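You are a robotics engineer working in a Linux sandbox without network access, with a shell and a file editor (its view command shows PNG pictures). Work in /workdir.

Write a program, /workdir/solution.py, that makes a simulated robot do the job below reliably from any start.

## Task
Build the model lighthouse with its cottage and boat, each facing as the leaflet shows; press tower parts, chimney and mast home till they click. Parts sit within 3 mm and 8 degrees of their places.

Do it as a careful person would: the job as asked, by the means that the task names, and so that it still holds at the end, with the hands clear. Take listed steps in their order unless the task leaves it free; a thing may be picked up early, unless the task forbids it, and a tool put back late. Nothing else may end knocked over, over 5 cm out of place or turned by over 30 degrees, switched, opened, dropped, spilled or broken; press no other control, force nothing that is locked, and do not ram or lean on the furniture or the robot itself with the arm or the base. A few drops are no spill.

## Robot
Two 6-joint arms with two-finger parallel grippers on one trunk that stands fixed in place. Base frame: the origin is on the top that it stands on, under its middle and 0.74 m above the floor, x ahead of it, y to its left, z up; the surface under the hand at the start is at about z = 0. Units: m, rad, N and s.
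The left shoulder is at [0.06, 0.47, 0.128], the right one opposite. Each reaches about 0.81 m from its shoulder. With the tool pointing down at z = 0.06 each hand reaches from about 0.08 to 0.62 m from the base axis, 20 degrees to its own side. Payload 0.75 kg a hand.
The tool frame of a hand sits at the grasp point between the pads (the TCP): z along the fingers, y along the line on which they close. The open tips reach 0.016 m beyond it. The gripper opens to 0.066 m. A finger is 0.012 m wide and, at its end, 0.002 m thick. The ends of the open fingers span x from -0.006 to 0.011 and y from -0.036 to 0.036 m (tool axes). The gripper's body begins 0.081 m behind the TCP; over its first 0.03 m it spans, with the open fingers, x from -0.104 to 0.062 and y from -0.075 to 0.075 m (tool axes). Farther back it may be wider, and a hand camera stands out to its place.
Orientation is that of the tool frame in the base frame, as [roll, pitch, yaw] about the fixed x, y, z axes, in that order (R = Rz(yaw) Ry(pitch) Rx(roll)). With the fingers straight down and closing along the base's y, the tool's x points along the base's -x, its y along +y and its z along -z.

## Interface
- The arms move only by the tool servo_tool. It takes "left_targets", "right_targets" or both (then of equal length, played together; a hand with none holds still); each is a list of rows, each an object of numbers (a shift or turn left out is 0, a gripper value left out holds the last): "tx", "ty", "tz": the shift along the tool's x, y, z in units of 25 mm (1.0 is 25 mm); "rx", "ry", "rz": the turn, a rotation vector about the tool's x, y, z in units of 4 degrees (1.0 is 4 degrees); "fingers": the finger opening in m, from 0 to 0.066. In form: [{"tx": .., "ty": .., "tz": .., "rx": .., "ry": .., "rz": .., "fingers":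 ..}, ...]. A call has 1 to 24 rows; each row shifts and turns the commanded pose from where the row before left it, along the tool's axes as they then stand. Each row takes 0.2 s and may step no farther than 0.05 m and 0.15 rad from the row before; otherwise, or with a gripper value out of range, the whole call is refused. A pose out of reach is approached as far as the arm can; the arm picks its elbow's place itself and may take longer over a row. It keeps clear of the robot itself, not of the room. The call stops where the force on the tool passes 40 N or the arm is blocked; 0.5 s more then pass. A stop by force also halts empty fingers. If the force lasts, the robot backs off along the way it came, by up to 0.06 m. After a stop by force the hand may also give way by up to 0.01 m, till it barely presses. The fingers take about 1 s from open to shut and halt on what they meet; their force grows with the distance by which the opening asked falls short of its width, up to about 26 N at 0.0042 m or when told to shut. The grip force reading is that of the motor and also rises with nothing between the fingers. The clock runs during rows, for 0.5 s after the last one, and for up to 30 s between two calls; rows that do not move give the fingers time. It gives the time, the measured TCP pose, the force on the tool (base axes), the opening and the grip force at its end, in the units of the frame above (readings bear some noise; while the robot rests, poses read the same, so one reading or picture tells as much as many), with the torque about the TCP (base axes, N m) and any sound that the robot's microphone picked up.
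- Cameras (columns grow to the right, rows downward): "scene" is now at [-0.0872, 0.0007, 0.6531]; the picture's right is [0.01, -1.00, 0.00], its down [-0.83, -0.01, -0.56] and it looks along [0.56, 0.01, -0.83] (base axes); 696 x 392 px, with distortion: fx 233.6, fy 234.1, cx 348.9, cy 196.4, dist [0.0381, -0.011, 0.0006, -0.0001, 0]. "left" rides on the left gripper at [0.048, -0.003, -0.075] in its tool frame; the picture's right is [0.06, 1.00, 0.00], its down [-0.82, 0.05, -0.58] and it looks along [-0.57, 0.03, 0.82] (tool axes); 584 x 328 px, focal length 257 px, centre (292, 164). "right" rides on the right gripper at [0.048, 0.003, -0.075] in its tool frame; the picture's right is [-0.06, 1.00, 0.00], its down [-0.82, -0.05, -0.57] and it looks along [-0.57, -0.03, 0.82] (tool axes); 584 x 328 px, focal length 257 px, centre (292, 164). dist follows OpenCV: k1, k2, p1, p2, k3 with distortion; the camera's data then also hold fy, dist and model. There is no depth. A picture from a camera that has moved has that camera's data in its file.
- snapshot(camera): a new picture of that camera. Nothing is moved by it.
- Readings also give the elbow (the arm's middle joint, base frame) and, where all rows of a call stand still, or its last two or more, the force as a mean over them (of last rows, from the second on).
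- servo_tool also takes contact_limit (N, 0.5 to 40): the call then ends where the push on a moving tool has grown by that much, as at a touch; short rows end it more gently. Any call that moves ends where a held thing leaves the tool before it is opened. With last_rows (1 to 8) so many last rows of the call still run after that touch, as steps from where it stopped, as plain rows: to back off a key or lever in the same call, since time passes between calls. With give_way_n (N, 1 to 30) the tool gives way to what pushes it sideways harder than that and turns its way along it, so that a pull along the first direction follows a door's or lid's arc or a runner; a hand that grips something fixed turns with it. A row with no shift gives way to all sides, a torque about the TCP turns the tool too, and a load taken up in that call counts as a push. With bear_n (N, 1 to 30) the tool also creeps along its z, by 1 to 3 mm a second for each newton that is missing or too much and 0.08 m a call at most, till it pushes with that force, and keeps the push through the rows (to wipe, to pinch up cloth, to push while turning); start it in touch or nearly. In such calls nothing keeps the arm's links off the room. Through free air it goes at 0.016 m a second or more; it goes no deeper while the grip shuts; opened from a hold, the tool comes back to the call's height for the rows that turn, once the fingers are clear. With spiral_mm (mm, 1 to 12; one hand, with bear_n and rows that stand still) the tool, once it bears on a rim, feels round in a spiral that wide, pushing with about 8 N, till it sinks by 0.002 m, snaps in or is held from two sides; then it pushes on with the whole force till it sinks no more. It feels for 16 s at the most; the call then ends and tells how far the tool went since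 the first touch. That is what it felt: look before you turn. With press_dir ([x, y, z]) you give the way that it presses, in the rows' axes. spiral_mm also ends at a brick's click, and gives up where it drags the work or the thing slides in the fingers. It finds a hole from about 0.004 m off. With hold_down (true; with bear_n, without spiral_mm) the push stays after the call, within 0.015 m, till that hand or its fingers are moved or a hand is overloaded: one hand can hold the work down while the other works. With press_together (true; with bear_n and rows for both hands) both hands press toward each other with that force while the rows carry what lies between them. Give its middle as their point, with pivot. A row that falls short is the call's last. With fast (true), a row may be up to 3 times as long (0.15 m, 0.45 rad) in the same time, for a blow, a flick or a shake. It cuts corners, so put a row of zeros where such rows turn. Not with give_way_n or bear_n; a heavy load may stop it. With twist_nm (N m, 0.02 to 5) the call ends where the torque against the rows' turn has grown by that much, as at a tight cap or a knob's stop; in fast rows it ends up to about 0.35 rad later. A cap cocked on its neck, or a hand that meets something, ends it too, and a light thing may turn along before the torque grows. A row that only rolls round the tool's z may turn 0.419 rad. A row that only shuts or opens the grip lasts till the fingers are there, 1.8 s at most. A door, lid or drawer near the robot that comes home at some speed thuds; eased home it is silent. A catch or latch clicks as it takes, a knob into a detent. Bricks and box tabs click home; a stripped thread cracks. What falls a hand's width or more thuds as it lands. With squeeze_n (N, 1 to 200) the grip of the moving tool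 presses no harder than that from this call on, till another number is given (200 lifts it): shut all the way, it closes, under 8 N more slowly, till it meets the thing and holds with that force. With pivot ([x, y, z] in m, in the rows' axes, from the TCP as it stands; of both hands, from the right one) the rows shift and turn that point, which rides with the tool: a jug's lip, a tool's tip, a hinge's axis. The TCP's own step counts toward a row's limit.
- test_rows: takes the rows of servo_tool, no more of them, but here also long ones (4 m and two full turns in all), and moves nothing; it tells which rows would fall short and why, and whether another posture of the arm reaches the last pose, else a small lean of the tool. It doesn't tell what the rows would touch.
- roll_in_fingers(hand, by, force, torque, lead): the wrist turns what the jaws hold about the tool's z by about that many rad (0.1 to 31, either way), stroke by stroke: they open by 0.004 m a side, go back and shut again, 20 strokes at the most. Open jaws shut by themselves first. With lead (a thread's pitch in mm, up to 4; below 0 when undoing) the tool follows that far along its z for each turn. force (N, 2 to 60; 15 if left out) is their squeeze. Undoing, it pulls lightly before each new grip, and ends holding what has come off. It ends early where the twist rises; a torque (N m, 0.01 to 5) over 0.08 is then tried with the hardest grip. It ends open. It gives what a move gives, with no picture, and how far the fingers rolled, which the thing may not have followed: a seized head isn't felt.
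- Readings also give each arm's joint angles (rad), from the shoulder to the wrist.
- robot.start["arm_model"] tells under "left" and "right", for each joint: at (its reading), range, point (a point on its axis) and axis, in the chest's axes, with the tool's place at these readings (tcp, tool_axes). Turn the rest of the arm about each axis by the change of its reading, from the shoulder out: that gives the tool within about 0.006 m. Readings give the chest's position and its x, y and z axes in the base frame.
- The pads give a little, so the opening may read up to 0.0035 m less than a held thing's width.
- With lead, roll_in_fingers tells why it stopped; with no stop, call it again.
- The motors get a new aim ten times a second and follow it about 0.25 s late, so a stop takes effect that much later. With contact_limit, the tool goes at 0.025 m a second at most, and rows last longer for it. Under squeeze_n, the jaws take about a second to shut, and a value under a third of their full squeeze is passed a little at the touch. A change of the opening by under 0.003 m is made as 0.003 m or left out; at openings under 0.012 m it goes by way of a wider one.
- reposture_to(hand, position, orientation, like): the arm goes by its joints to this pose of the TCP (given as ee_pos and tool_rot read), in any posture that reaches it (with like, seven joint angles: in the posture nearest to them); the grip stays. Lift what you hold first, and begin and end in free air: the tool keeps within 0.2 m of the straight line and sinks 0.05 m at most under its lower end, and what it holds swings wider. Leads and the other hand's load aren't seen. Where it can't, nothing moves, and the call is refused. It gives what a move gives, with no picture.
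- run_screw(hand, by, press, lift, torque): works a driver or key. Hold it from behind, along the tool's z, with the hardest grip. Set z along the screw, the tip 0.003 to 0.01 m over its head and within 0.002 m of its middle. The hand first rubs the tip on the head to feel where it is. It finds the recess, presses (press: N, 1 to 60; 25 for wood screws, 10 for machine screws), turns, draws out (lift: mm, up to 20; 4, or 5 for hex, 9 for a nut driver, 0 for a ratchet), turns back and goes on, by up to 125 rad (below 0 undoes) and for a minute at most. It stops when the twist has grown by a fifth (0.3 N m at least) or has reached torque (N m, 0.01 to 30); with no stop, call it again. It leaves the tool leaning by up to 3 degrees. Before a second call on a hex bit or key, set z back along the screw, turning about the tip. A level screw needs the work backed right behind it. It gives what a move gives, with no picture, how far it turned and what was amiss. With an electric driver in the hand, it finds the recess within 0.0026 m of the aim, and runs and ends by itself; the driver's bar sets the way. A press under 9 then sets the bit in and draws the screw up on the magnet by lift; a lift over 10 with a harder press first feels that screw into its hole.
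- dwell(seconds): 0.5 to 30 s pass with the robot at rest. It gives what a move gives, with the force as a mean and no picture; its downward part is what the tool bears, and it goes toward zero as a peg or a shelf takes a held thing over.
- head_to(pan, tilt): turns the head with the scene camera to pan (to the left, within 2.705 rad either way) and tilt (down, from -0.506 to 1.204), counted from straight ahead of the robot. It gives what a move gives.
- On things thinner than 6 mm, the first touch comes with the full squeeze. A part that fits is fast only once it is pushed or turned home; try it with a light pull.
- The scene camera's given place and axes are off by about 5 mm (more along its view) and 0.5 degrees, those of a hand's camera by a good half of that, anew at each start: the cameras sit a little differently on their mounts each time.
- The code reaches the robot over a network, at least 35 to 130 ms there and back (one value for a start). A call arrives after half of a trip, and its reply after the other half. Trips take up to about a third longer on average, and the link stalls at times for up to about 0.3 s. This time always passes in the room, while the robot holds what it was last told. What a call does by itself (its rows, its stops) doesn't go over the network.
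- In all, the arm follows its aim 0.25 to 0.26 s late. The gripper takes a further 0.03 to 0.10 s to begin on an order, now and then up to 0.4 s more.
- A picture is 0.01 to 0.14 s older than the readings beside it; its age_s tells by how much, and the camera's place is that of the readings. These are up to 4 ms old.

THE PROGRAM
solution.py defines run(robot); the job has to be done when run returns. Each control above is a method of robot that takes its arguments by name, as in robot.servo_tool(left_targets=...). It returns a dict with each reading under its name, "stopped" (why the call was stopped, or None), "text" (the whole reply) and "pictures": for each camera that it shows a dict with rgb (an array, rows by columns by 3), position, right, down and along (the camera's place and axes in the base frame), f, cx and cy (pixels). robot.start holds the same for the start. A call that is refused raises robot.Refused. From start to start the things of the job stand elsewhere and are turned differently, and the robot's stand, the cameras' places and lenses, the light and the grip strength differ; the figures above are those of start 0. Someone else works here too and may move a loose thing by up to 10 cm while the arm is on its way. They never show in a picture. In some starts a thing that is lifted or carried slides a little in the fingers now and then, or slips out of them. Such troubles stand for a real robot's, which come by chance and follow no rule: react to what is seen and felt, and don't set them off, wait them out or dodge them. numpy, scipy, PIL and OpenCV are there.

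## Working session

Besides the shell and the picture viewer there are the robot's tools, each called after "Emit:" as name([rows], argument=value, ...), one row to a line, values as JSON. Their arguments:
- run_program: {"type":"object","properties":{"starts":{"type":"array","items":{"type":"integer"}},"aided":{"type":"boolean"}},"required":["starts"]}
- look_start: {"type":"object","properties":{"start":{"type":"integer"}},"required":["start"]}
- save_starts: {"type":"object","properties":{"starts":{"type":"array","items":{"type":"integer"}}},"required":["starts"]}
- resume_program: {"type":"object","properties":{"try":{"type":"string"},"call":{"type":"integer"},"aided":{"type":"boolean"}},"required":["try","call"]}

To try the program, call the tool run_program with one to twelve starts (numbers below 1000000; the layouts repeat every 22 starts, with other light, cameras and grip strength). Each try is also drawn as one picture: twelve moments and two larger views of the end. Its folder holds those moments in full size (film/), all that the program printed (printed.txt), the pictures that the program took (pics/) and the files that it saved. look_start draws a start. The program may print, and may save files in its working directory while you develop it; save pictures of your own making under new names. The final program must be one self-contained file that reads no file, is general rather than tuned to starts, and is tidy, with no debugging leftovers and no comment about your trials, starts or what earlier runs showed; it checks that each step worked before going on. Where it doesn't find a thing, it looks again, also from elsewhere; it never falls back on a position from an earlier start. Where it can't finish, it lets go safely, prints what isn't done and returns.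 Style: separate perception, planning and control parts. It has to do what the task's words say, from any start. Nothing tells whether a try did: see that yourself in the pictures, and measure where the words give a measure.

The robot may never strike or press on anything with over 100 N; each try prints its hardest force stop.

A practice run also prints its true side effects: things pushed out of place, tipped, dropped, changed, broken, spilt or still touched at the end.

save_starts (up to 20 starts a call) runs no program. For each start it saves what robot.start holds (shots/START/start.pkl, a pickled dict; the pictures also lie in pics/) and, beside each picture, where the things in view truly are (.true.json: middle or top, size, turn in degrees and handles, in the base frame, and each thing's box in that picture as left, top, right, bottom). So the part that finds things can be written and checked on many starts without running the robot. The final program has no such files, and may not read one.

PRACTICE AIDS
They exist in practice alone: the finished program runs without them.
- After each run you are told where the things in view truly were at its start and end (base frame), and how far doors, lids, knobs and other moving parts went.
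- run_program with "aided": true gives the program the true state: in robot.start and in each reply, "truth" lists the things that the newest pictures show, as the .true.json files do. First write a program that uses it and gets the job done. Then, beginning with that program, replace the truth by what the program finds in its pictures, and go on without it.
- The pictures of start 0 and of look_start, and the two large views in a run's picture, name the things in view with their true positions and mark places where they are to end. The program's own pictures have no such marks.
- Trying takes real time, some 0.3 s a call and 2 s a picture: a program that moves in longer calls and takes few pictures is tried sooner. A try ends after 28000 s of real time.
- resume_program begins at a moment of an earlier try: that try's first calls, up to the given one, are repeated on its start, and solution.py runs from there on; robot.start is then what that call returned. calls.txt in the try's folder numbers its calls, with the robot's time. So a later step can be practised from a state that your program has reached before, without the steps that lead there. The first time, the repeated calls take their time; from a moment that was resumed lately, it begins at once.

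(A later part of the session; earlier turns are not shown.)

```bash
cd /workdir && cat src/30_kin.py src/40_vision.py
```

```text
# ======================================================================================
# Geometry: arms
# ======================================================================================

SIDES = ("left", "right")
SHOULDER = {"left": np.array([0.06, 0.47, 0.128]), "right": np.array([0.06, -0.47, 0.128])}
SENSE = {"left": -1, "right": 1}
UPPER_ARM, FOREARM, HAND = np.array([0.05955, 0, 0.3]), 0.3, 0.1997
LOWEST = np.array([-2.9, -1.7, 0.38, -2.85, 0.28, -2.85])
HIGHEST = np.array([2.9, 1.15, 2.95, 2.85, 2.1, 2.85])
WIDE_OPEN = 0.066


def links(side, joints):
    """The frames of the upper arm, the forearm and the tool at these joint angles."""
    q = np.moveaxis(np.asarray(joints, float), -1, 0)
    sense = SENSE[side]
    upper = turn(2, sense * q[0]) @ turn(1, q[1])
    elbow = SHOULDER[side] + upper @ UPPER_ARM
    fore = upper @ turn(1, q[2]) @ turn(2, sense * q[3])
    hand = fore @ turn(1, q[4]) @ turn(2, sense * q[5])
    tcp = elbow + FOREARM * fore[..., 2] + HAND * hand[..., 2]
    return frame(SHOULDER[side], upper), frame(elbow, fore), frame(tcp, hand)


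def forward(side, joints):
    return links(side, joints)[2]


def backward(side, tool):
    """The joint angles that put the tool there; NaN where it is out of reach."""
    wrist = tool[..., :3, 3] - HAND * tool[..., :3, 2] - SHOULDER[side]
    upper, crook = norm(UPPER_ARM), np.arctan2(UPPER_ARM[0], UPPER_ARM[2])
    cosine = (norm(wrist) ** 2 - upper ** 2 - FOREARM ** 2) / (2 * upper * FOREARM)
    bend = np.where(np.abs(cosine) < 1, np.arccos(np.clip(cosine, -1, 1)), np.nan)
    waist = np.arctan2(wrist[..., 1], wrist[..., 0])
    shoulder = (np.arctan2(norm(wrist[..., :2]), wrist[..., 2]) - crook
                - np.arctan2(FOREARM * np.sin(bend), upper + FOREARM * np.cos(bend)))
    rest = turn(1, -shoulder - bend - crook) @ turn(2, -waist) @ tool[..., :3, :3]
    sense = SENSE[side]
    return np.stack([sense * waist, shoulder, bend + crook,
                     sense * np.arctan2(rest[..., 1, 2], rest[..., 0, 2]),
                     np.arccos(np.clip(rest[..., 2, 2], -1, 1)),
                     sense * np.arctan2(rest[..., 2, 1], -rest[..., 2, 0])], -1)


def within_range(joints):
    return ((joints > LOWEST) & (joints < HIGHEST)).all(-1)


def jacobian(side, joints):
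    """How the tool shifts and turns with each joint."""
    upper, fore, tool = links(side, joints)
    sense, wrist = SENSE[side], tool[..., :3, 3] - HAND * tool[..., :3, 2]
    axes = np.stack(np.broadcast_arrays(sense * UP, upper[..., :3, 1], upper[..., :3, 1], sense * fore[..., :3, 2],
                                        fore[..., :3, 1], sense * tool[..., :3, 2]), -2)
    points = np.stack([upper[..., :3, 3]] * 2 + [fore[..., :3, 3]] + [wrist] * 3, -2)
    return np.swapaxes(np.concatenate([np.cross(axes, tool[..., None, :3, 3] - points), axes], -1), -1, -2)


def leaning(azimuth, lean):
    """The tool's rotation with the fingers leaning from straight down toward the azimuth.

    With a positive lean the hand's camera is on the lower side.
    """
    return turn(2, azimuth) @ turn(1, np.pi - np.asarray(lean))
# ======================================================================================
# Perception: pictures
# ======================================================================================

WORKSPACE = np.array([(0.43, 0), (0.37, 0.62)])    # the middle and the half sizes of the ground that the arms work on


class View:
    """One picture, with the pose of its camera and the bodies (mesh, pose) that are expected in it."""

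    def __init__(self, picture):
        rgb = np.asarray(picture["rgb"])
        self.focal, self.centre = picture["f"], np.array([picture["cx"], picture["cy"]]) - 0.5
        if "dist" in picture:
            lens = np.array([[self.focal, 0, self.centre[0]], [0, picture["fy"], self.centre[1]], [0, 0, 1]])
            ideal = lens.copy()
            ideal[1, 1] = self.focal
            rgb = cv2.undistort(rgb, lens, np.array(picture["dist"], float), None, ideal)
        self.image = cv2.GaussianBlur(rgb.astype("f4"), (0, 0), 0.6)
        self.size = np.array(rgb.shape[1::-1])
        axes = np.c_[picture["right"], picture["down"], picture["along"]]
        self.pose = frame(picture["position"], Rotation.from_matrix(axes).as_matrix())
        self.usable = np.pad(np.ones(self.size[::-1] - 6, bool), 3)
        self.maps = {}

    def project(self, seen):
        """Pixels of points in the camera's frame."""
        return seen[..., :2] / np.maximum(seen[..., 2:], 1e-4) * self.focal + self.centre

    def pixels(self, points):
        return self.project(apply(inverse(self.pose), points))

    def rays(self, pixels):
        return np.concatenate([(pixels - self.centre) / self.focal, np.ones_like(pixels[..., :1])], -1)

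    def lookup(self, table, pixels):
        index = np.clip(np.rint(pixels), 0, self.size - 1).astype(int)
        return table[index[..., 1], index[..., 0]]

    def colours(self, pixels):
        pixels = pixels.astype("f4")
        return cv2.remap(self.image, pixels[..., 0], pixels[..., 1], cv2.INTER_LINEAR, borderMode=cv2.BORDER_REPLICATE)

    def slopes(self):
        """For each of eight directions, how clear an edge runs across it at each pixel (0 to 1)."""
        if "slopes" not in self.maps:
            smooth = cv2.GaussianBlur(self.image, (0, 0), 0.8)
            across, down = (cv2.Sobel(smooth, -1, *order) / 8 for order in ((1, 0), (0, 1)))
            sizes = np.array([contrast(across * np.float32(np.cos(a)) + down * np.float32(np.sin(a)), smooth)
                              for a in np.arange(8) * np.pi / 8])
            clear = np.tanh(sizes / 0.07) * (sizes / (sizes.max(0) + 1e-6)) ** 3 * self.usable
            self.maps["slopes"] = np.moveaxis(clear, 0, -1).astype("f4")
        return self.maps["slopes"]

    def ground(self, pixels):
        """Where the rays of pixels meet the table's plane."""
        rays = self.rays(pixels) @ self.pose[:3, :3].T
        return self.pose[:3, 3] - rays * (self.pose[2, 3] / np.minimum(rays[..., 2:], -1e-3))

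    def tones(self):
        """The picture in the palette's terms, balanced so that the table and the trays have their usual colours."""
        if "tones" not in self.maps:
            logs = np.log(self.image + 8)
            tones = np.stack([logs[..., 0] - logs[..., 1], logs[..., 2] - logs[..., 1], logs.mean(-1)], -1)
            pixels = np.mgrid[:self.size[0]:4, :self.size[1]:4].reshape(2, -1).T
            pixels = pixels[in_workspace(self.ground(pixels)) & self.lookup(self.usable, pixels)]
            offsets = np.vstack([self.lookup(tones, pixels) - PALETTE[name][:3] for name in ("table", "tray")])
            cast = np.zeros(3)
            for width in (2, 1.5, 1, 1):
                weights = np.exp(-0.5 * (((offsets - cast) / (0.05, 0.05, 0.3) / width) ** 2).sum(1))
                cast = weights @ offsets / (weights.sum() + 5)
            self.maps["tones"] = (tones - cast).astype("f4")
        return self.maps["tones"]

    def likeness(self):
        """For each material and pixel, how much more the pixel looks like it than like the bare ground (0 to 1)."""
        if "likeness" not in self.maps:
            odds = np.array([likelihood(self.tones(), material) for material in range(len(MATERIALS))], "f4")
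            ground = odds[:3].sum(0) - odds * (np.arange(len(odds)) < 3)[:, None, None]
            self.maps["likeness"] = (odds / (odds + ground + 1e-6)).astype("f2")
        return self.maps["likeness"]

    def cover(self, clouds, margin=0):
        """The pixels inside the convex hulls of clouds of points."""
        covered = np.zeros(self.usable.shape, "u1")
        for cloud in clouds:
            seen = apply(inverse(self.pose), cloud)
            if seen[:, 2].max() > 0.02:
                pixels = self.project(np.c_[seen[:, :2], np.maximum(seen[:, 2], 0.005)])
                cv2.fillConvexPoly(covered, cv2.convexHull(np.rint(pixels).astype("i4")), 1)
        return cv2.dilate(covered, np.ones((2 * margin + 1,) * 2, "u1")) > 0

    def cast(self, bodies, pixels):
        """Depth, index of the body and material that each pixel shows."""
        rays, to_camera = self.rays(pixels), inverse(self.pose)
        depth, which, paint = np.full(len(rays), 9.0), np.full(len(rays), -1), np.zeros(len(rays), int)
        for index, (mesh, pose) in enumerate(bodies):
            corners, chosen = apply(to_camera @ pose, mesh.corners), np.arange(len(rays))
            if corners[:, 2].min() > 0.005:
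                box = self.project(corners)
                chosen = np.flatnonzero(((pixels >= box.min(0)) & (pixels <= box.max(0))).all(1))
            if not len(chosen) or corners[:, 2].max() < 0.005:
                continue
            facing = np.flatnonzero((mesh.normals @ (to_camera @ pose)[:3, :3].T * corners[mesh.faces[:, 0]]).sum(1) < 0)
            if not len(facing):
                continue
            triangles = corners[mesh.faces[facing].T]
            walls = np.cross(triangles, np.roll(triangles, -1, 0))
            sides = rays[chosen] @ np.swapaxes(walls, 1, 2)
            volume = (walls[0] * triangles[2]).sum(1)
            hits = np.where(sides.max(0) <= 0, volume / np.minimum(sides.sum(0), -1e-20), 9.0)
            first, nearest = hits.argmin(1), hits.min(1)
            nearer = nearest < depth[chosen]
            hit = chosen[nearer]
            depth[hit], which[hit], paint[hit] = nearest[nearer], index, mesh.paint[facing[first[nearer]]]
        return depth, which, paint

    def outline(self, bodies, most=160):
        """Points on the visible edges of the first body, or None."""
        mesh, pose = bodies[0]
        relative = inverse(self.pose) @ pose
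        corners = apply(relative, mesh.corners)
        facing = ((mesh.normals @ relative[:3, :3].T * corners[mesh.faces[:, 0]]).sum(1) < 0)[mesh.sides]
        shown = np.flatnonzero(((facing[:, 0] != facing[:, 1]) | (mesh.crease & facing[:, 0]))
                               & (corners[mesh.edges][..., 2].max(1) > 0.02))
        if not len(shown):
            return None
        start, end = corners[mesh.edges[shown].T]
        lengths = norm(np.cross(unit(start), unit(end))) * self.focal
        total = np.r_[0, np.cumsum(lengths)]
        gap = np.clip(total[-1] / most / 1.5, 1.5, 9)
        marks = np.arange(gap / 2, total[-1], gap)
        edge = np.searchsorted(total, marks) - 1
        points = start[edge] + (end - start)[edge] * ((marks - total[edge]) / lengths[edge])[:, None]
        inside = (points[:, 2] > 0.02) & self.lookup(self.usable, self.project(points))
        points, edge = points[inside], edge[inside]
        pixels = self.project(points)
        normals = unit(self.project(points + unit(end - start)[edge] * 1e-4) - pixels)[:, ::-1] * (-1, 1)
        depth, which, paint = (found.reshape(3, -1) for found in self.cast(
            bodies, np.vstack([pixels, pixels - 1.2 * normals, pixels + 1.2 * normals])))
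        distinct = (paint[1] != paint[2]) | (np.abs(depth[1] - depth[2]) > 0.006) | facing[shown[edge]].all(1)
        keep = (depth[0] > points[:, 2] - 0.0008) & (which[1:] == 0).any(0) & distinct
        if keep.sum() < 8:
            return None
        off = np.abs(depth[1:] - points[:, 2])
        flip = (which[1] != 0) | ((which[2] == 0) & (off[1] < off[0]))
        return Outline(apply(inverse(relative), points[keep]), np.where(flip[:, None], -normals, normals)[keep],
                       np.where(flip, paint[2], paint[1])[keep], np.where(flip, paint[1], paint[2])[keep],
                       gap * keep.sum() / total[-1], gap)

    def find_edges(self, pixels, outline, reach):
        """For each pixel, how far along its normal the edge lies in the picture, and how clear it is."""
        steps = np.arange(-reach - 1, reach + 1.01, 0.5)
        line = pixels[:, None] + outline.normals[:, None] * steps[:, None]
        along = outline.normals[:, None, ::-1] * (1, -1)
        colours = (self.colours(line) + self.colours(line + along) + self.colours(line - along)) / 3
        strength = contrast(colours[:, 2:] - colours[:, :-2], colours[:, 1:-1])
        peak = ((strength[:, 1:-1] >= strength[:, :-2]) & (strength[:, 1:-1] > strength[:, 2:])
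                & self.lookup(self.usable, line[:, 2:-2]))
        steps = steps[2:-2]
        merit = peak * np.tanh(strength[:, 1:-1] / 0.25) * np.exp(-0.5 * (steps / (0.7 * reach)) ** 2)
        best, rows = merit.argmax(1), np.arange(len(pixels))
        before, top, after = (strength[rows, best + k] for k in range(3))
        offsets = steps[best] + 0.25 * (before - after) / np.minimum(before - 2 * top + after, -1e-6)
        weights = (merit.max(1) > 0) * np.clip((top - 0.03) / 0.1, 0, 1)
        return np.where(weights > 0, offsets, 0), weights

    def sensitivity(self, pose, points, normals):
        """How far the pixels of a body's points move along their normals when its pose is nudged."""
        arms = points @ pose[:3, :3].T
        seen = apply(inverse(self.pose), arms + pose[:3, 3])
        push = np.c_[normals, -(normals * seen[:, :2]).sum(1) / seen[:, 2]] * self.focal / seen[:, 2:]
        push = push @ self.pose[:3, :3].T
        return np.c_[push, np.cross(arms, push)]

    def bias(self, pose, outline):
        """The covariance of the error that all edges of one fit share, as they are blurred and drawn roughly."""
        middle = apply(pose, outline.points).mean(0)
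        sight = middle - self.pose[:3, 3]
        distance, size = norm(sight), norm(outline.points - outline.points.mean(0)).mean()
        slip = 0.2 * distance / self.focal + 0.1 * MM
        covariance = spread(slip, slip / size)
        covariance[:3, :3] += np.outer(sight, sight) * (slip / size) ** 2
        back = lever(pose[:3, 3] - middle)
        return back @ covariance @ back.T


def likelihood(tones, material):
    """How likely tones are for a material (an index, or one for each tone); the tails are heavy."""
    entry = np.array(list(PALETTE.values()), "f4")[material]
    distance = (((tones - entry[..., :3]) / entry[..., 3:]) ** 2).sum(-1)
    return (1 + distance / 8) ** -5.5 / entry[..., 3:].prod(-1)


def in_workspace(points):
    return (np.abs(points[..., :2] - WORKSPACE[0]) < WORKSPACE[1]).all(-1)


def contrast(change, colour):
    """The size of a change of colour relative to the brightness; a change of hue counts more than one of shade."""
    shade = (change * unit(colour + 12)).sum(-1) ** 2
    return np.sqrt(0.5 * shade + 4 * np.maximum((change ** 2).sum(-1) - shade, 0)) / (colour.mean(-1) + 30)


@dataclass
class Outline:
    points: np.ndarray      # in the body's frame
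    normals: np.ndarray     # in the picture, outward
    inner: np.ndarray       # materials on both sides
    outer: np.ndarray
    share: float            # how much of the body's edges is in sight
    gap: float              # pixels from point to point


@dataclass
class Fit:
    pose: np.ndarray
    information: np.ndarray
    quality: float
    outline: Outline


def refine(view, bodies, expected, prior, reaches=(5, 3.5, 2.5, 2)):
    """Fits the first body to the edges near it; prior is the covariance of its pose about the expected one."""
    (mesh, pose), others = bodies[0], list(bodies[1:])
    stiffness = np.linalg.inv(prior)
    outline = None
    for stage, reach in enumerate(reaches):
        if stage % 2 == 0:
            outline = view.outline([(mesh, pose)] + others)
            if outline is None:
                return None
        pixels = view.pixels(apply(pose, outline.points))
        offsets, clear = view.find_edges(pixels, outline, reach)
        goals = (pixels * outline.normals).sum(1) + offsets
        for _ in range(3):
            misses = goals - (view.pixels(apply(pose, outline.points)) * outline.normals).sum(1)
            matrix = view.sensitivity(pose, outline.points, outline.normals)
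            weights = clear / (1 + (misses / (0.3 * reach)) ** 2) * min(outline.gap / 3, 1.5)
            information = matrix.T @ (matrix * weights[:, None])
            pose = nudge(pose, np.linalg.solve(information + stiffness,
                                               matrix.T @ (weights * misses) + stiffness @ difference(expected, pose)))
    return Fit(pose, information, float(np.mean(clear * np.exp(-0.5 * (misses / 0.9) ** 2))), outline)


def slide(view, pose, outline, prior, span):
    """Slides the outline over the picture; gives the best score and the pose that goes with it."""
    pick = np.linspace(0, len(outline.points) - 1, min(len(outline.points), 70)).astype(int)
    points, normals = outline.points[pick], outline.normals[pick]
    pixels = view.pixels(apply(pose, points))
    matrices = [view.sensitivity(pose, points, np.tile(axis, (len(points), 1))) for axis in np.eye(2)]
    mean = np.array([matrix.mean(0) for matrix in matrices])
    blur = mean @ prior @ mean.T + np.eye(2)
    marks = np.arange(-span, span + 1, 2 if span > 12 else 1)
    shifts = np.stack(np.meshgrid(marks, marks), -1).reshape(-1, 2)
    distance = (shifts @ np.linalg.inv(blur) * shifts).sum(1)
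    shifts, distance = shifts[distance < 16], distance[distance < 16]
    index = np.clip(np.rint(pixels).astype(int) + shifts[:, None], 0, view.size - 1)
    direction = np.rint(np.arctan2(normals[:, 1], normals[:, 0]) * 8 / np.pi).astype(int) % 8
    scores = view.slopes()[index[..., 1], index[..., 0], direction].mean(1) - 0.004 * distance
    best, matrix = scores.argmax(), np.vstack(matrices)
    step = np.linalg.solve(matrix.T @ matrix + np.linalg.inv(prior), matrix.T @ np.repeat(shifts[best], len(points)))
    return scores[best], nudge(pose, step)


def register(view, bodies, prior, outline):
    """Fits the first body, searching as widely as the prior asks."""
    mesh, expected = bodies[0]
    matrix = view.sensitivity(expected, outline.points, outline.normals)
    doubt = np.sqrt(np.percentile((matrix @ prior * matrix).sum(1), 90))
    if doubt < 1.8:
        return refine(view, bodies, expected, prior)
    moves = np.vstack([view.sensitivity(expected, outline.points, np.tile(axis, (len(matrix), 1)))
                       for axis in np.eye(2)]).reshape(2, -1, 6)
    root = np.linalg.cholesky(prior)
    _, sizes, modes = np.linalg.svd((moves - moves.mean(1, keepdims=True)).reshape(-1, 6) @ root, full_matrices=False)
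    counts = np.minimum(np.rint(sizes[:2] / np.sqrt(len(matrix)) / 1.5), 4).astype(int)
    trials = []
    for a in np.linspace(-2, 2, 2 * counts[0] + 1) * (counts[0] > 0):
        for b in np.linspace(-2, 2, 2 * counts[1] + 1) * (counts[1] > 0):
            if a * a + b * b < 6:
                pose = nudge(expected, root @ (a * modes[0] + b * modes[1]))
                trials.append(slide(view, pose, outline, prior, int(min(3.5 * doubt + 2, 70))))
    trials.sort(key=lambda trial: -trial[0])
    fits = [refine(view, [(mesh, pose)] + list(bodies[1:]), expected, prior) for _, pose in trials[:3]]
    return max(filter(None, fits), key=lambda fit: fit.quality, default=None)
```

```bash
cd /workdir && cat src/50_belief.py src/55_world.py src/58_search.py
```

```text
# ======================================================================================
# Perception: the joint estimate of arms, cameras and things
# ======================================================================================

class Belief:
    """A Kalman filter over small corrections to everything that is only roughly known."""

    def __init__(self):
        self.covariance = np.zeros((0, 0))
        self.owners = []

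    def enrol(self, owner, covariance):
        """Gives an owner its slots in the state."""
        start = len(self.covariance)
        self.covariance = np.pad(self.covariance, (0, len(covariance)))
        self.owners.append(owner)
        owner.slots = slice(start, start + len(covariance))
        self.reset(owner.slots, covariance)

    def reset(self, slots, covariance):
        self.covariance[slots] = self.covariance[:, slots] = 0
        self.covariance[slots, slots] = covariance

    def locate(self, node):
        """The pose of a node in the base frame, and how it depends on the state."""
        pose, own = node.local()
        matrix = np.zeros((6, len(self.covariance)))
        matrix[:, node.slots] = own
        if node.parent is None:
            return pose, matrix
        above, inherited = self.locate(node.parent)
        axes = above[:3, :3]
        return above @ pose, lever(axes @ pose[:3, 3]) @ inherited + np.kron(np.eye(2), axes) @ matrix

    def relative(self, node, other):
        """The pose of a node, and how its place relative to another depends on the state."""
        pose, matrix = self.locate(node)
        if other is not None:
            base, base_matrix = self.locate(other)
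            matrix = matrix - lever(pose[:3, 3] - base[:3, 3]) @ base_matrix
        return pose, matrix

    def doubt(self, node, other=None):
        matrix = self.relative(node, other)[1]
        return matrix @ self.covariance @ matrix.T

    def absorb(self, matrix, prior, step, information):
        """Takes in a fit that moved a relative pose with this prior by step."""
        gain = np.linalg.solve(prior, matrix @ self.covariance).T
        shrink = prior - np.linalg.inv(np.linalg.inv(prior) + information)
        self.covariance = self.covariance - gain @ shrink @ gain.T
        self.covariance = (self.covariance + self.covariance.T) / 2
        change = gain @ step
        for owner in self.owners:
            owner.correct(change[owner.slots])

    def attach(self, node, parent, noise):
        """Hangs a node on another parent where it stands, adding noise given in the base frame."""
        pose, matrix = self.relative(node, parent)
        above = np.eye(4) if parent is None else self.locate(parent)[0]
        back = np.kron(np.eye(2), above[:3, :3].T)
        change = np.eye(len(self.covariance))
        change[node.slots] = back @ matrix
        self.covariance = change @ self.covariance @ change.T
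        self.covariance[node.slots, node.slots] += back @ noise @ back.T
        node.parent, node.pose = parent, inverse(above) @ pose


class Node:
    """A rigid frame with a pose in its parent's frame, or in the base frame."""

    def __init__(self, belief, pose, covariance, parent=None):
        self.pose, self.parent = pose, parent
        belief.enrol(self, covariance)

    def local(self):
        return self.pose, np.eye(6)

    def correct(self, change):
        self.pose = nudge(self.pose, change)

    def placed(self):
        return self.local()[0] if self.parent is None else self.parent.placed() @ self.pose


class Thing(Node):
    def __init__(self, belief, name, kind, pose, covariance):
        super().__init__(belief, pose, covariance)
        self.name, self.kind, self.lost = name, kind, False


class Tool(Node):
    """Where an arm's tool truly is: its readings corrected by joint offsets, a shifted and tilted base,
    and a small local error that fades as the arm moves on."""

    PRIOR = np.diag(np.r_[np.array([1.5, 1.2, 1.5, 4.5, 3, 3]) * DEG, [7 * MM] * 3, [0.5 * DEG] * 2] ** 2)
    LOCAL = spread(0.6 * MM, 0.15 * DEG)

    def __init__(self, belief, side, joints):
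        self.belief, self.side, self.joints, self.parent = belief, side, joints, None
        self.errors = np.zeros(17)
        belief.enrol(self, np.pad(self.PRIOR, (0, 6)) + np.pad(self.LOCAL, (11, 0)))

    def correct(self, change):
        self.errors = self.errors + change

    def base(self):
        return nudge(frame(SHOULDER[self.side]), np.r_[self.errors[6:11], 0]) @ frame(-SHOULDER[self.side])

    def links_at(self, joints):
        base = self.base()
        upper, fore, tool = (base @ link for link in links(self.side, joints + self.errors[:6]))
        return upper, fore, frame(tool[..., :3, 3] + self.errors[11:14], cv2.Rodrigues(self.errors[14:])[0] @ tool[..., :3, :3])

    def at(self, joints):
        return self.links_at(joints)[2]

    def joints_for(self, pose):
        """The joint readings at which the tool truly has this pose."""
        pose = frame(pose[..., :3, 3] - self.errors[11:14], cv2.Rodrigues(-self.errors[14:])[0] @ pose[..., :3, :3])
        return backward(self.side, inverse(self.base()) @ pose) - self.errors[:6]

    def local(self):
        pose = self.at(self.joints)
        return pose, np.c_[jacobian(self.side, self.joints + self.errors[:6]),
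                           lever(pose[:3, 3] - SHOULDER[self.side])[:, :5], np.eye(6)]

    def note(self, joints):
        """Takes a new reading."""
        kept = np.exp(-norm((joints - self.joints) * (1, 1, 1, 0.4, 0.6, 0.3)) / 0.4)
        slots, covariance = slice(self.slots.stop - 6, self.slots.stop), self.belief.covariance
        self.joints = joints
        self.errors[11:] *= kept
        covariance[slots] *= kept
        covariance[:, slots] *= kept
        covariance[slots, slots] += (1 - kept ** 2) * self.LOCAL
# ======================================================================================
# Perception: the world
# ======================================================================================

def reading(reply, side):
    return frame(reply[side + "_ee_pos"], Rotation.from_euler("xyz", reply[side + "_tool_rot"]).as_matrix())


def joints_in(reply, side):
    """The joint angles; the pose is read more finely than the joints are."""
    coarse, fine = np.delete(reply[side + "_joint angles"], 2), backward(side, reading(reply, side))
    return fine if np.abs(fine - coarse).max() < 0.03 else coarse


@dataclass(eq=False)
class Shot:
    """A hand camera's picture with the state of its arm."""
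    view: View
    side: str
    joints: np.ndarray
    qualities: dict = field(default_factory=dict)


class World:
    """What is known about the things on the table, the arms and their cameras."""

    def __init__(self, start):
        self.belief, self.things = Belief(), {}
        self.tools = {side: Tool(self.belief, side, joints_in(start, side)) for side in SIDES}
        self.openings = {side: start[side + "_opening"] for side in SIDES}
        self.mounts = {side: inverse(reading(start, side)) @ View(start["pictures"][side]).pose for side in SIDES}
        self.cameras = {side: Node(self.belief, self.mounts[side], MOUNT_DOUBT, self.tools[side]) for side in SIDES}

    def put(self, name, kind, pose, covariance):
        """Enters a thing, or gives a known one a fresh place."""
        if name not in self.things:
            self.things[name] = Thing(self.belief, name, kind, pose, covariance)
        thing = self.things[name]
        thing.pose, thing.parent, thing.lost = pose, None, False
        self.belief.reset(thing.slots, covariance)
        return thing

    def loosen(self, thing, noise):
        """Allows for a thing having shifted by so much (base frame)."""
        self.belief.attach(thing, thing.parent, noise)

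    def present(self):
        return [thing for thing in self.things.values() if not thing.lost]

    def floor(self, points):
        """The height of the table or tray under points."""
        heights = np.zeros(len(points))
        for thing in self.present():
            if thing.kind.name == "tray":
                inside = np.abs(apply(inverse(thing.placed()), points)[:, :2]) < thing.kind.mesh.high[:2]
                heights[inside.all(1)] = TRAY_FLOOR * MM
        return heights

    def bodies(self, without=None):
        return [(thing.kind.mesh, thing.placed()) for thing in self.present() if thing is not without]

    def take(self, picture, side):
        """Makes a shot of a hand camera's picture, with the fingers masked."""
        view, tool = View(picture), self.tools[side]
        joints = backward(side, view.pose @ inverse(self.mounts[side]))
        if np.abs(joints - tool.joints).max() < 0.05:
            tool.note(joints)
        view.pose = self.cameras[side].placed()
        view.usable &= ~view.cover([apply(tool.placed(), cloud) for cloud in finger_hulls(self.openings[side])], 2)
        return Shot(view, side, tool.joints)

    def sight(self, shot, thing):
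        """Fits a thing in a shot and learns from it. Gives the quality of the fit, or None if it is out of sight."""
        view, camera = shot.view, self.cameras[shot.side]
        view.pose = camera.placed()
        pose, matrix = self.belief.relative(thing, camera)
        bodies = [(thing.kind.mesh, pose)] + self.bodies(thing)
        outline = view.outline(bodies)
        if outline is None or len(outline.points) * outline.gap < 30 or outline.share < 0.2:
            return None
        prior = matrix @ self.belief.covariance @ matrix.T + view.bias(pose, outline)
        fit = register(view, bodies, prior, outline)
        if fit is None:
            return None
        step = difference(fit.pose, pose)
        surprise = step @ np.linalg.solve(prior, step)
        quality = fit.quality if surprise < 40 else 0.0
        if quality > GOOD_FIT:
            self.belief.absorb(matrix, prior, step, fit.information)
            view.pose = camera.placed()
        shot.qualities[thing.name] = quality
        return quality


MOUNT_DOUBT = spread(1.6 * MM, 0.25 * DEG)
GOOD_FIT = 0.4
# ======================================================================================
# Perception: finding things whose place isn't known
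# ======================================================================================

@dataclass(eq=False)
class Guess:
    kind: Kind
    pose: np.ndarray
    score: float


def resting_doubt(kind, pose, shift, angle):
    """The covariance of a pose on level ground."""
    spins = kind.round and abs(pose[2, 2]) > 0.99
    return spread((shift, shift, 0.4 * MM), (0.15 * DEG, 0.15 * DEG, 0.1 * DEG if spins else angle))


def orientations(kind, rest, step):
    """A resting pose turned all round, with the piece's middle over the origin."""
    rest = shifted(rest, -apply(rest, kind.mesh.middle) * (1, 1, 0))
    count = 1 if kind.round and abs(rest[2, 2]) > 0.99 else round(360 / step)
    return frame(rotation=turn(2, np.arange(count) * 2 * np.pi / count)) @ rest


def paint_scores(views, masks, mesh, pose, places):
    """How well the colours agree with a body in this pose, shifted to each of the places."""
    points, normals, paint = mesh.scatter(70)
    points, normals = apply(pose, points), normals @ pose[:3, :3].T
    total, weight = np.zeros(len(places)), np.full(len(places), 3.0)
    for view, mask in zip(views, masks):
        seen = apply(inverse(view.pose), places)[:, None] + points @ view.pose[:3, :3]
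        index = np.clip(np.rint(view.project(seen)), 0, view.size - 1).astype(int)
        shown = np.maximum(-(unit(seen) * (normals @ view.pose[:3, :3])).sum(-1), 0) * mask[index[..., 1], index[..., 0]]
        total += (shown * view.likeness()[paint, index[..., 1], index[..., 0]]).sum(1)
        weight += shown.sum(1)
    return total / weight


def colour_peaks(world, views, masks, kind, poses, allowed, count):
    """The places on the ground where the colours suit a piece best."""
    mesh = kind.mesh
    step = np.clip(mesh.radius / 9, 2.5 * MM, 20 * MM)
    (x, y), (depth, width) = WORKSPACE
    places = np.mgrid[x - depth:x + depth:step, y - width:y + width:step, 0:1].reshape(3, -1).T
    places = places[allowed(places)]
    places[:, 2] = world.floor(places) * (kind in PARTS)
    if mesh.radius < 0.05:
        main = np.bincount(mesh.paint, mesh.areas).argmax()
        hint = np.zeros(len(places))
        for view, mask in zip(views, masks):
            hint += view.lookup(view.likeness()[main] * mask, view.pixels(places + apply(poses[0], mesh.middle)))
        order = np.argsort(-hint)[:2500]
        places = places[order[hint[order] > 0.3]]
    if not len(places):
        return []
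    scores, peaks = np.array([paint_scores(views, masks, mesh, pose, places) for pose in poses]), []
    while len(peaks) < count and scores.max() > 0.2:
        best = scores.max(0).argmax()
        near = norm(places - places[best]) < 0.7 * mesh.radius + 4 * MM
        local = np.where(near, scores, 0)
        turns = [turn for turn in np.argsort(-local.max(1))[:8] if local[turn].max() > 0.75 * local.max()]
        peaks.append([shifted(poses[turn], places[local[turn].argmax()]) for turn in turns])
        scores[:, near] = 0
    return peaks


def interior(view, bodies, count=300):
    """A grid of the usable pixels that show the first body, with their materials and the area that each stands for."""
    box = view.pixels(apply(bodies[0][1], bodies[0][0].hull))
    low, high = np.clip(box.min(0), 0, view.size), np.clip(box.max(0), 0, view.size)
    step = max(np.sqrt(np.prod(high - low) / count), 1)
    pixels = np.mgrid[low[0]:high[0]:step, low[1]:high[1]:step].reshape(2, -1).T
    pixels = pixels[view.lookup(view.usable, pixels)]
    _, which, paint = view.cast(bodies, pixels)
    return pixels[which == 0], paint[which == 0], step ** 2


def colour_match(view, bodies):
    pixels, paint, _ = interior(view, bodies)
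    index = np.clip(np.rint(pixels), 0, view.size - 1).astype(int)
    return view.likeness()[paint, index[:, 1], index[:, 0]].astype(float).sum() / (len(paint) + 1)


def appraise(world, views, kind, poses, slack):
    """Fits a piece from rough poses at one place, and judges it by edges and colours in all views."""
    others, mesh = world.bodies(), kind.mesh
    outlines = [(view, view.outline([(mesh, poses[0])] + others)) for view in views]
    weights = {view: outline.share ** 2 * np.sqrt(len(outline.points) * outline.gap)
               for view, outline in outlines if outline is not None and outline.share > 0.25}
    ranked = sorted(weights, key=weights.get, reverse=True)[:3]
    guesses = [Guess(kind, pose, 0.0) for pose in poses]
    for rank, view in enumerate(ranked):
        for guess in guesses:
            bodies = [(mesh, guess.pose)] + others
            outline = view.outline(bodies)
            doubt = resting_doubt(kind, guess.pose, *((slack, 3 * DEG) if rank else (slack + mesh.radius / 10, 9 * DEG)))
            fit = None if outline is None else register(view, bodies, doubt, outline)
            if fit is not None:
                merit = fit.quality * np.sqrt(colour_match(view, [(mesh, fit.pose)] + others))
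                guess.score += merit * weights[view] / sum(weights[view] for view in ranked)
                guess.pose = guess.pose if rank else fit.pose
        guesses = sorted(guesses, key=lambda guess: -guess.score)[:3]
    return guesses[0]


def guess_places(world, views, kind, resting, allowed, count=3, slack=2 * MM):
    """The best few explanations of the views by a piece in one of these resting poses."""
    known = [apply(thing.placed(), thing.kind.mesh.hull) for thing in world.present() if thing.kind.name != "tray"]
    masks = [view.usable & ~view.cover(known) for view in views]
    return [appraise(world, views, kind, poses, slack) for rest in resting
            for poses in colour_peaks(world, views, masks, kind, orientations(kind, rest, 20), allowed, count)]
```

```bash
cd /workdir && cat src/70_arm.py dev/x_common.py dev/x3.py dev/lib.py dev/aid.py dev/pal.py dev/t15.py
```

```text
# ======================================================================================
# Control: one arm
# ======================================================================================

ROW_SHIFT, ROW_TURN = 0.025, 4 * DEG
LAG_RISING = np.array([4, 3, 8, 10, 9, 10]) * 0.001    # by so much the command leads a joint whose angle grows
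LAG_FALLING = np.array([-4, -35, -14, -10, -9, -10]) * 0.001


class Arm:
    """Moves one soft arm, keeping track of the pose that it has been told to take."""

    def __init__(self, robot, world, side):
        self.robot, self.world, self.side = robot, world, side
        self.tool = world.tools[side]
        self.command, self.synced = reading(robot.start, side), False
        self.sense = np.zeros(6)
        self.reply, self.held = robot.start, None

    def digest(self, reply):
        before = self.tool.joints
        for side in SIDES:
            self.world.tools[side].note(joints_in(reply, side))
            self.world.openings[side] = reply[side + "_opening"]
        moved = self.tool.joints - before
        self.sense = np.where(np.abs(moved) > 0.001, np.sign(moved), self.sense)
        self.reply = reply
        return reply

    def send(self, commands, fingers=None, **options):
        """Plays commanded poses as rows; gives the last reply."""
        for first in range(0, len(commands), 24):
            rows = []
            for command in commands[first:first + 24]:
                step = difference(inverse(self.command) @ command, np.eye(4)) / np.repeat([ROW_SHIFT, ROW_TURN], 3)
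                rows.append(dict(zip(("tx", "ty", "tz", "rx", "ry", "rz"), step.tolist())))
                self.command = command
            if fingers is not None:
                rows[0]["fingers"] = float(np.clip(fingers, 0, WIDE_OPEN))
            reply = self.digest(self.robot.servo_tool(**{self.side + "_targets": rows}, **options))
            if reply["stopped"] or "bear_n" in options:
                self.command, self.synced = reading(reply, self.side), False
                break
        return reply

    def jump(self, joints):
        """Goes to these commanded joint angles by the robot's own joint move, which leaves no doubt about the command."""
        pose = forward(self.side, joints)
        reply = self.digest(self.robot.reposture_to(
            hand=self.side, position=pose[:3, 3].tolist(), like=np.insert(joints, 2, 0).tolist(),
            orientation=Rotation.from_matrix(pose[:3, :3]).as_euler("xyz").tolist()))
        self.command, self.synced = pose, not reply["stopped"]
        return reply

    def commanded(self):
        joints = backward(self.side, self.command)
        return self.tool.joints if np.isnan(joints).any() else joints

    def sweep(self, start, end, pace):
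        """Commanded poses along the straight line between two sets of joint angles."""
        count = 1
        while True:
            poses = forward(self.side, np.linspace(start, end, count + 1))
            steps = np.array([difference(after, before) for before, after in zip(poses, poses[1:])])
            excess = max(norm(steps[:, :3]).max() / pace, norm(steps[:, 3:]).max() / min(5 * pace, 0.14))
            if excess <= 1:
                return list(poses[1:])
            count = max(count + 1, int(count * excess))

    def lead(self, start, end):
        """The command that should bring the joints to end when they come from start."""
        lag = self.commanded() - self.tool.joints
        sense = np.sign(end - start)
        usual = np.where(sense > 0, LAG_RISING, LAG_FALLING)
        return end + np.where(np.abs(end - start) < 0.001, lag, usual)

    def follow(self, path, pace=0.035, **options):
        """Moves through sets of joint angles."""
        commands, start, aim = [], self.tool.joints, self.commanded()
        for end in path:
            commands += self.sweep(aim, self.lead(start, end), pace)
            start, aim = end, self.lead(start, end)
        return self.send(commands, **options)

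    def step(self, joints, pace=0.005, **options):
        """A small move in closed loop: joints that go on keep their lag, those that turn back get the usual one."""
        wanted, lag = joints - self.tool.joints, self.commanded() - self.tool.joints
        usual = np.where(wanted > 0, LAG_RISING, LAG_FALLING)
        reverse = (wanted * self.sense < 0) & (np.abs(wanted) > 0.001) & ((0.7 * usual - lag) * wanted > 0)
        aim = joints + np.where(reverse, 0.7 * usual, lag)
        return self.send(self.sweep(self.commanded(), aim, pace), **options)

    def grip(self, opening, **options):
        return self.send([self.command] * 2, fingers=opening, **options)

    def shoot(self):
        return self.world.take(self.robot.snapshot(camera=self.side)["pictures"][self.side], self.side)
exec(open('/workdir/dev/aid.py').read())
import pickle,time
np.set_printoptions(suppress=True, precision=3, linewidth=190)
class Spy:
    """logs every call"""
    def __init__(s,robot):
        s.robot,s.start,s.Refused,s.truth,s.n,s.log=robot,robot.start,robot.Refused,{},0,[]
        s.see(robot.start)
    def see(s,r):
        for t in r.get('truth') or []:
            if t['name'] in TRUE: s.truth[TRUE[t['name']]]=t
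    def __getattr__(s,name):
        def call(**kw):
            r=getattr(s.robot,name)(**kw); s.n+=1; s.see(r); s.log.append((name,kw,r)); return r
        return call
    def save(s): pickle.dump((s.start,s.log),open('log.pkl','wb'))
def seed(world,robot,shift=1*MM):
    for n,t in robot.truth.items():
        if n not in KINDS: continue
        world.put(n,KINDS[n],true_pose(t),spread((shift,shift,.4*MM),(.1*DEG,.1*DEG,1*DEG)))
def gaze(target,azimuth,lean,distance):
    R=leaning(azimuth*DEG,lean*DEG)
    return frame(np.array(target)-R@(np.array([.048,0,-.075])+np.array([-.3,0,.954])*distance),R)
def goto(arm,pose,**kw):
    q=arm.tool.joints_for(pose); assert within_range(q),q
    if not arm.synced: return arm.jump(arm.lead(arm.tool.joints,q))
    return arm.follow([q],**kw)
def look(arm,names,tag=''):
    w=arm.world; shot=arm.shoot(); t=time.process_time()
    for n in names: w.sight(shot,w.things[n])
    print(' look',tag,arm.robot.n,{k:round(v,2) for k,v in shot.qualities.items()},'%.2fs'%(time.process_time()-t))
    B=w.bodies(); cv2.imwrite('v%03d.png'%arm.robot.n,label(draw(shot.view,B,s=1.5),tag)); return shot
def say(arm,tag,goal=None):
    r=arm.reply; s=arm.side
    print('%3d %-8s'%(arm.robot.n,tag),'' if goal is None else six(-difference(goal,arm.tool.placed())),'lag',np.round((arm.commanded()-arm.tool.joints)*1e3).astype(int),'F',r[s+'_contact_force'],'op',r[s+'_opening'],(r['stopped'] or '')[:70],r.get('heard',''))
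def settle(arm,goal,tol=(.7,.7,1.5),n=5,tag='settle'):
    for _ in range(n):
        if (np.abs(difference(goal,arm.tool.placed())[:3])<np.array(tol)*MM).all(): break
        arm.step(arm.tool.joints_for(goal)); say(arm,tag,goal)
def tell(robot,*names):
    for n in names: t=robot.truth[n]; print('   TRUE',n,t['centre'],t['yaw'],t['tilt'],t['foot_top_z'])
def azimuth_of(side,p): return np.degrees(np.arctan2(*(np.array(p)-SHOULDER[side])[1::-1]))
def warmup(robot,side='right'):
    w=World(robot.start); seed(w,robot); A={s:Arm(robot,w,s) for s in SIDES}; R=A[side]; s=1 if side=='right' else -1
    goto(A['left' if s>0 else 'right'],frame([.36,.36*s,.3],leaning(-30*s*DEG,30*DEG)))
    I=w.things['island'].placed()[:3,3]
    for az,lean,dist,t in((45,30,.3,I+(0,-.02*s,.02)),(70,45,.25,I+(0,-.04*s,.02)),(10,25,.3,(.5,-.25*s,.02)),(40,25,.27,(.5,-.25*s,.02))):
        goto(R,gaze(t,az*s,lean,dist)); seed_new(w,robot); look(R,list(w.things),quiet=True)
    return w,A
def seed_new(w,robot):
    for n,t in robot.truth.items():
        if n in KINDS and n not in w.things: reseed(w,robot,n)
def reseed(w,robot,n): return w.put(n,KINDS[n],true_pose(robot.truth[n]),spread((2*MM,2*MM,.4*MM),(.1*DEG,.1*DEG,1*DEG)))
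def look(arm,names,tag='',quiet=False):
    w=arm.world; shot=arm.shoot(); t=time.process_time()
    for n in dict.fromkeys(names): w.sight(shot,w.things[n])
    if not quiet:
        print(' look',tag,arm.robot.n,{k:round(v,2) for k,v in shot.qualities.items()})
        cv2.imwrite('v%03d.png'%arm.robot.n,label(draw(shot.view,w.bodies(),s=1.5),tag))
    return shot
def pick(R,name,azimuth,lean,grip=0,lift=.1):
    w,robot=R.world,R.robot
    for attempt in range(4):
        part=w.things[name]; _,width,contact,bite=part.kind.grips[grip]
        grasp=lambda: frame(apply(part.placed(),np.array(contact)*MM)-leaning(azimuth(part),lean*DEG)[:,2]*(16-bite)*MM,leaning(azimuth(part),lean*DEG))
        if R.world.openings[R.side]<.06: R.grip(.066)
        goto(R,shifted(grasp(),[0,0,.09])); look(R,[name],quiet=True)
        goto(R,shifted(grasp(),[0,0,.04]),pace=.015)
        if look(R,[name],quiet=True).qualities.get(name,0)<.4: print('moved'); goto(R,shifted(grasp(),[0,0,.1])); reseed(w,robot,name); continue
        for h in (.018,.005,.001): R.step(R.tool.joints_for(shifted(grasp(),[0,0,h])))
        say(R,'down',grasp()); R.grip(0); say(R,'shut',grasp())
        w.belief.attach(part,R.tool,spread(1.5*MM,2*DEG)); look(R,[name],'held'); print('   in hand',six(difference(part.pose,np.eye(4))))
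        goto(R,shifted(R.tool.placed(),[0,0,.02]),pace=.008); say(R,'lift')
        if not R.reply['stopped']: goto(R,shifted(R.tool.placed(),[0,0,lift]),pace=.02); say(R,'lift')
        w.loosen(part,spread(1*MM,2*DEG)); look(R,[name],'lifted'); print('   in hand',six(difference(part.pose,np.eye(4)))); tell(robot,name)
        if w.openings[R.side]>width*MM*.7: return part
        reseed(w,robot,name)
    raise Trouble
def run(robot):
    robot=Spy(robot); w=World(robot.start); A={s:Arm(robot,w,s) for s in SIDES}; rng=np.random.default_rng(1)
    out=[]
    for side,poses in (('right',[((.5,-.08,.14),42,32),((.48,-.1,.25),42,52),((.5,-.25,.13),20,30)]),('left',[((.54,.05,.14),-40,48),((.52,.25,.13),-20,36)])):
        s=1 if side=='right' else -1; R=A[side]
        goto(A['left' if s>0 else 'right'],frame([.4,.38*s,.3],leaning(-20*s*DEG,35*DEG)))
        for p,az,lean in poses:
            for rep in range(3):
                for v,(gain,slant) in enumerate(((1,0),(.6,0),(1,1),(.6,1))):
                    P=frame(p+rng.normal(size=3)*.003,leaning(az*DEG,lean*DEG)); q=R.tool.joints_for(P)
                    d=(q-R.tool.joints_for(shifted(P,[0,0,.003])))
                    if slant: d=np.array([.0015,.005,np.sign(d[2])*max(abs(d[2]),.003),d[3],np.sign(d[4])*max(abs(d[4]),.003),d[5]])
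                    R.jump(R.tool.joints_for(shifted(P,[rng.uniform(-.02,.015),rng.uniform(-.015,.015),.07])))
                    R.follow([q-7*d],pace=.012); goal=q-7*d; E=[]
                    for k in range(8):
                        nxt=q-(6-k)*d if k<7 else R.tool.joints_for(shifted(P,[0,0,-.003]))
                        c=R.commanded()+nxt-goal+(gain if k else 1)*(goal-R.tool.joints); goal=nxt
                        R.send(R.sweep(R.commanded(),c,.004)); e=difference(R.tool.placed(),forward(side,goal)); B=turn(2,az*DEG).T; E.append(np.r_[B@e[:3]/MM,B@e[3:]/DEG])
                    out.append((side,p,v,np.array(E))); pickle.dump(out,open('out.pkl','wb'))
    pickle.dump(out,open('out.pkl','wb'))
"""loads src/*.py for offline work"""
import sys,glob,pickle,json,time,os
for _f in sorted(glob.glob('/workdir/src/*.py')): exec(compile(open(_f).read(),_f,'exec'))
exec(compile(open('/workdir/dev/aid.py').read(),'/workdir/dev/aid.py','exec'))
np.set_printoptions(suppress=True, precision=3, linewidth=190)
TRUE={'model island':'island','tower foot':'foot','wide red tower ring':'wide red ring','wide white tower ring':'wide white ring','narrow red tower ring':'narrow red ring','narrow white tower ring':'narrow white ring',
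 'tower gallery':'gallery','model beacon':'beacon','lantern glass':'glass','lantern dome':'dome','model cottage':'cottage','cottage roof':'roof','model chimney':'chimney','model fishing boat':'boat','wheelhouse':'wheelhouse','model mast':'mast',
 'first lighthouse tray':'right tray','second lighthouse tray':'left tray','lighthouse leaflet':'leaflet'}
def true_pose(t):
    c=np.array(t['centre'])
    if t['tilt']>45:
        R=turn(2,t['yaw']*DEG)@turn(0,np.pi/2); return frame(c-R[:,2]*t['size'][2]/2,R)
    return frame([c[0],c[1],t['foot_top_z'][0]],turn(2,t['yaw']*DEG))
def draw(view,bodies,ks=None,s=2,crop=None,rot=True,gamma=.8):
    im=cv2.resize((255*(view.image[...,::-1]/255)**gamma).clip(0,255).astype('u1'),None,fx=s,fy=s,interpolation=cv2.INTER_CUBIC)
    for k in (range(len(bodies)) if ks is None else ks):
        o=view.outline([bodies[k]]+bodies[:k]+bodies[k+1:],250)
        if o is None: continue
        for p in (view.pixels(apply(bodies[k][1],o.points))+.5)*s-.5: cv2.circle(im,(int(round(p[0]*4)),int(round(p[1]*4))),3,(0,255,0),-1,cv2.LINE_AA,2)
    if crop is not None:
        x0,y0,w,h=crop; x0=int(np.clip(x0,0,view.size[0]-w)); y0=int(np.clip(y0,0,view.size[1]-h)); im=im[int(y0*s):int(y0*s)+int(h*s),int(x0*s):int(x0*s)+int(w*s)]
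    return np.ascontiguousarray(im[::-1,::-1] if rot else im)
def sheet(ims,c,name='/workdir/pics/a.png'):
    H=max(i.shape[0] for i in ims);W=max(i.shape[1] for i in ims)
    ims=[np.pad(i,((0,H-i.shape[0]),(0,W-i.shape[1]),(0,0))) for i in ims]
    while len(ims)%c: ims.append(ims[0]*0)
    cv2.imwrite(name,np.vstack([np.hstack(ims[i:i+c]) for i in range(0,len(ims),c)]))
def label(im,text):
    for k,t in enumerate(text.split('\n')): cv2.putText(im,t,(4,16+16*k),0,.5,(0,0,0),3,cv2.LINE_AA); cv2.putText(im,t,(4,16+16*k),0,.5,(0,255,255),1,cv2.LINE_AA)
    return im
def six(d): return '[%s | %s]'%(' '.join('%.1f'%v for v in d[:3]/MM),' '.join('%.1f'%v for v in d[3:]/DEG))
from lib import *
def truths(n):
    T={}
    for f in glob.glob(f'/workdir/shots/{n}/pics/*.true.json'):
        for t in json.load(open(f))['things']:
            if t['name'] in TRUE: T[TRUE[t['name']]]=t
    return T
def load(n): return pickle.load(open(f'/workdir/shots/{n}/start.pkl','rb')),truths(n)
def seeded(s,T):
    w=World(s)
    for n,t in T.items(): w.put(n,KINDS[n],true_pose(t),spread((.5*MM,.5*MM,.3*MM),(.1*DEG,.1*DEG,.5*DEG)))
    return w
def feat(c): l=np.log(c+8.); return np.stack([l[...,0]-l[...,1],l[...,2]-l[...,1],l.mean(-1)],-1)
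def samples(v,B,extra=None):
    yy,xx=np.mgrid[:v.size[1],:v.size[0]]; px=np.c_[xx.ravel(),yy.ravel()].astype(float)
    paint=v.cast(B,px)[2].reshape(yy.shape).astype('u1')
    r=v.rays(px)@v.pose[:3,:3].T; g=(v.pose[:3,3]+r*(-v.pose[2,3]/np.minimum(r[:,2],-1e-3))[:,None]).reshape(*yy.shape,3)
    if extra:
        for m,f in extra.items(): paint[(paint==0)&f(g)]=MATERIALS.index(m)
    k=np.ones((3,3),'u1'); ok=(cv2.erode(paint,k)==cv2.dilate(paint,k))&v.usable
    return {MATERIALS[m]:v.image[ok&(paint==m)] for m in np.unique(paint[ok]) if m}
if __name__=='__main__':
    S={}
    for n in range(22):
        s,T=load(n); w=seeded(s,T)
        I=w.things['island'].placed(); G=np.mean([true_pose(T[k])[:2,3] for k in('narrow red ring',) if k in T] or [[9,9]],0)
        ex={'tray':lambda g:norm(g[...,:2]-G)<.1,'table':lambda g:(np.abs(apply(inverse(I),g.reshape(-1,3))[:,:2]).reshape(*g.shape[:2],2)<(.125,.095)).all(-1)}
        for h in SIDES:
            sh=w.take(s['pictures'][h],h); q=w.sight(sh,w.things['island'])
            if not q or q<.55: continue
            good=[t for t in w.present() if (w.sight(sh,t) or 0)>.5]
            for m,c in samples(sh.view,w.bodies(),ex).items():
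                if len(c)>6: S.setdefault(m,[]).append(c)
    for m,L in S.items():
        med=np.array([np.median(feat(c),0) for c in L]); sd=np.median([1.48*np.median(np.abs(feat(c)-np.median(feat(c),0)),0) for c in L],0)
        print('%-7s %2d'%(m,len(L)),np.median([np.median(c,0) for c in L],0).round(),'mean',np.median(med,0).round(2),'between',(1.48*np.median(np.abs(med-np.median(med,0)),0)).round(2),'within',sd.round(2))
from pal import *
for k in PARTS: print(k.name,[(round(np.degrees(np.arccos(p[2,2]))),round(p[2,3]*1e3,1)) for p in rests(k)])
ims=[]
for n in map(int,sys.argv[1:]):
    s,T=load(n); w=World(s); v=View(s['pictures']['scene']); t=time.time(); out=[]
    for name,c in(('leaflet',1),('island',2),('tray',2)):
        G=sorted(guess_places(w,[v],KINDS[name],[np.eye(4)],lambda p:p[:,0]<9,c+1),key=lambda g:-g.score)
        out.append((name,[(round(g.score,2),*g.pose[:2,3].round(3),round(np.degrees(heading(g.pose)))) for g in G]))
        for i,g in enumerate(G[:2 if name=='tray' else 1]): w.put(name+str(i),g.kind,g.pose,spread(MM,DEG))
    print(n,'%.1fs'%(time.time()-t),str(out).replace('np.float64',''),six(difference(w.things['island0'].pose,true_pose(T['island']))))
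    ims.append(draw(v,w.bodies(),s=1.5,crop=(140,110,400,282),rot=False))
sheet(ims,3)
```

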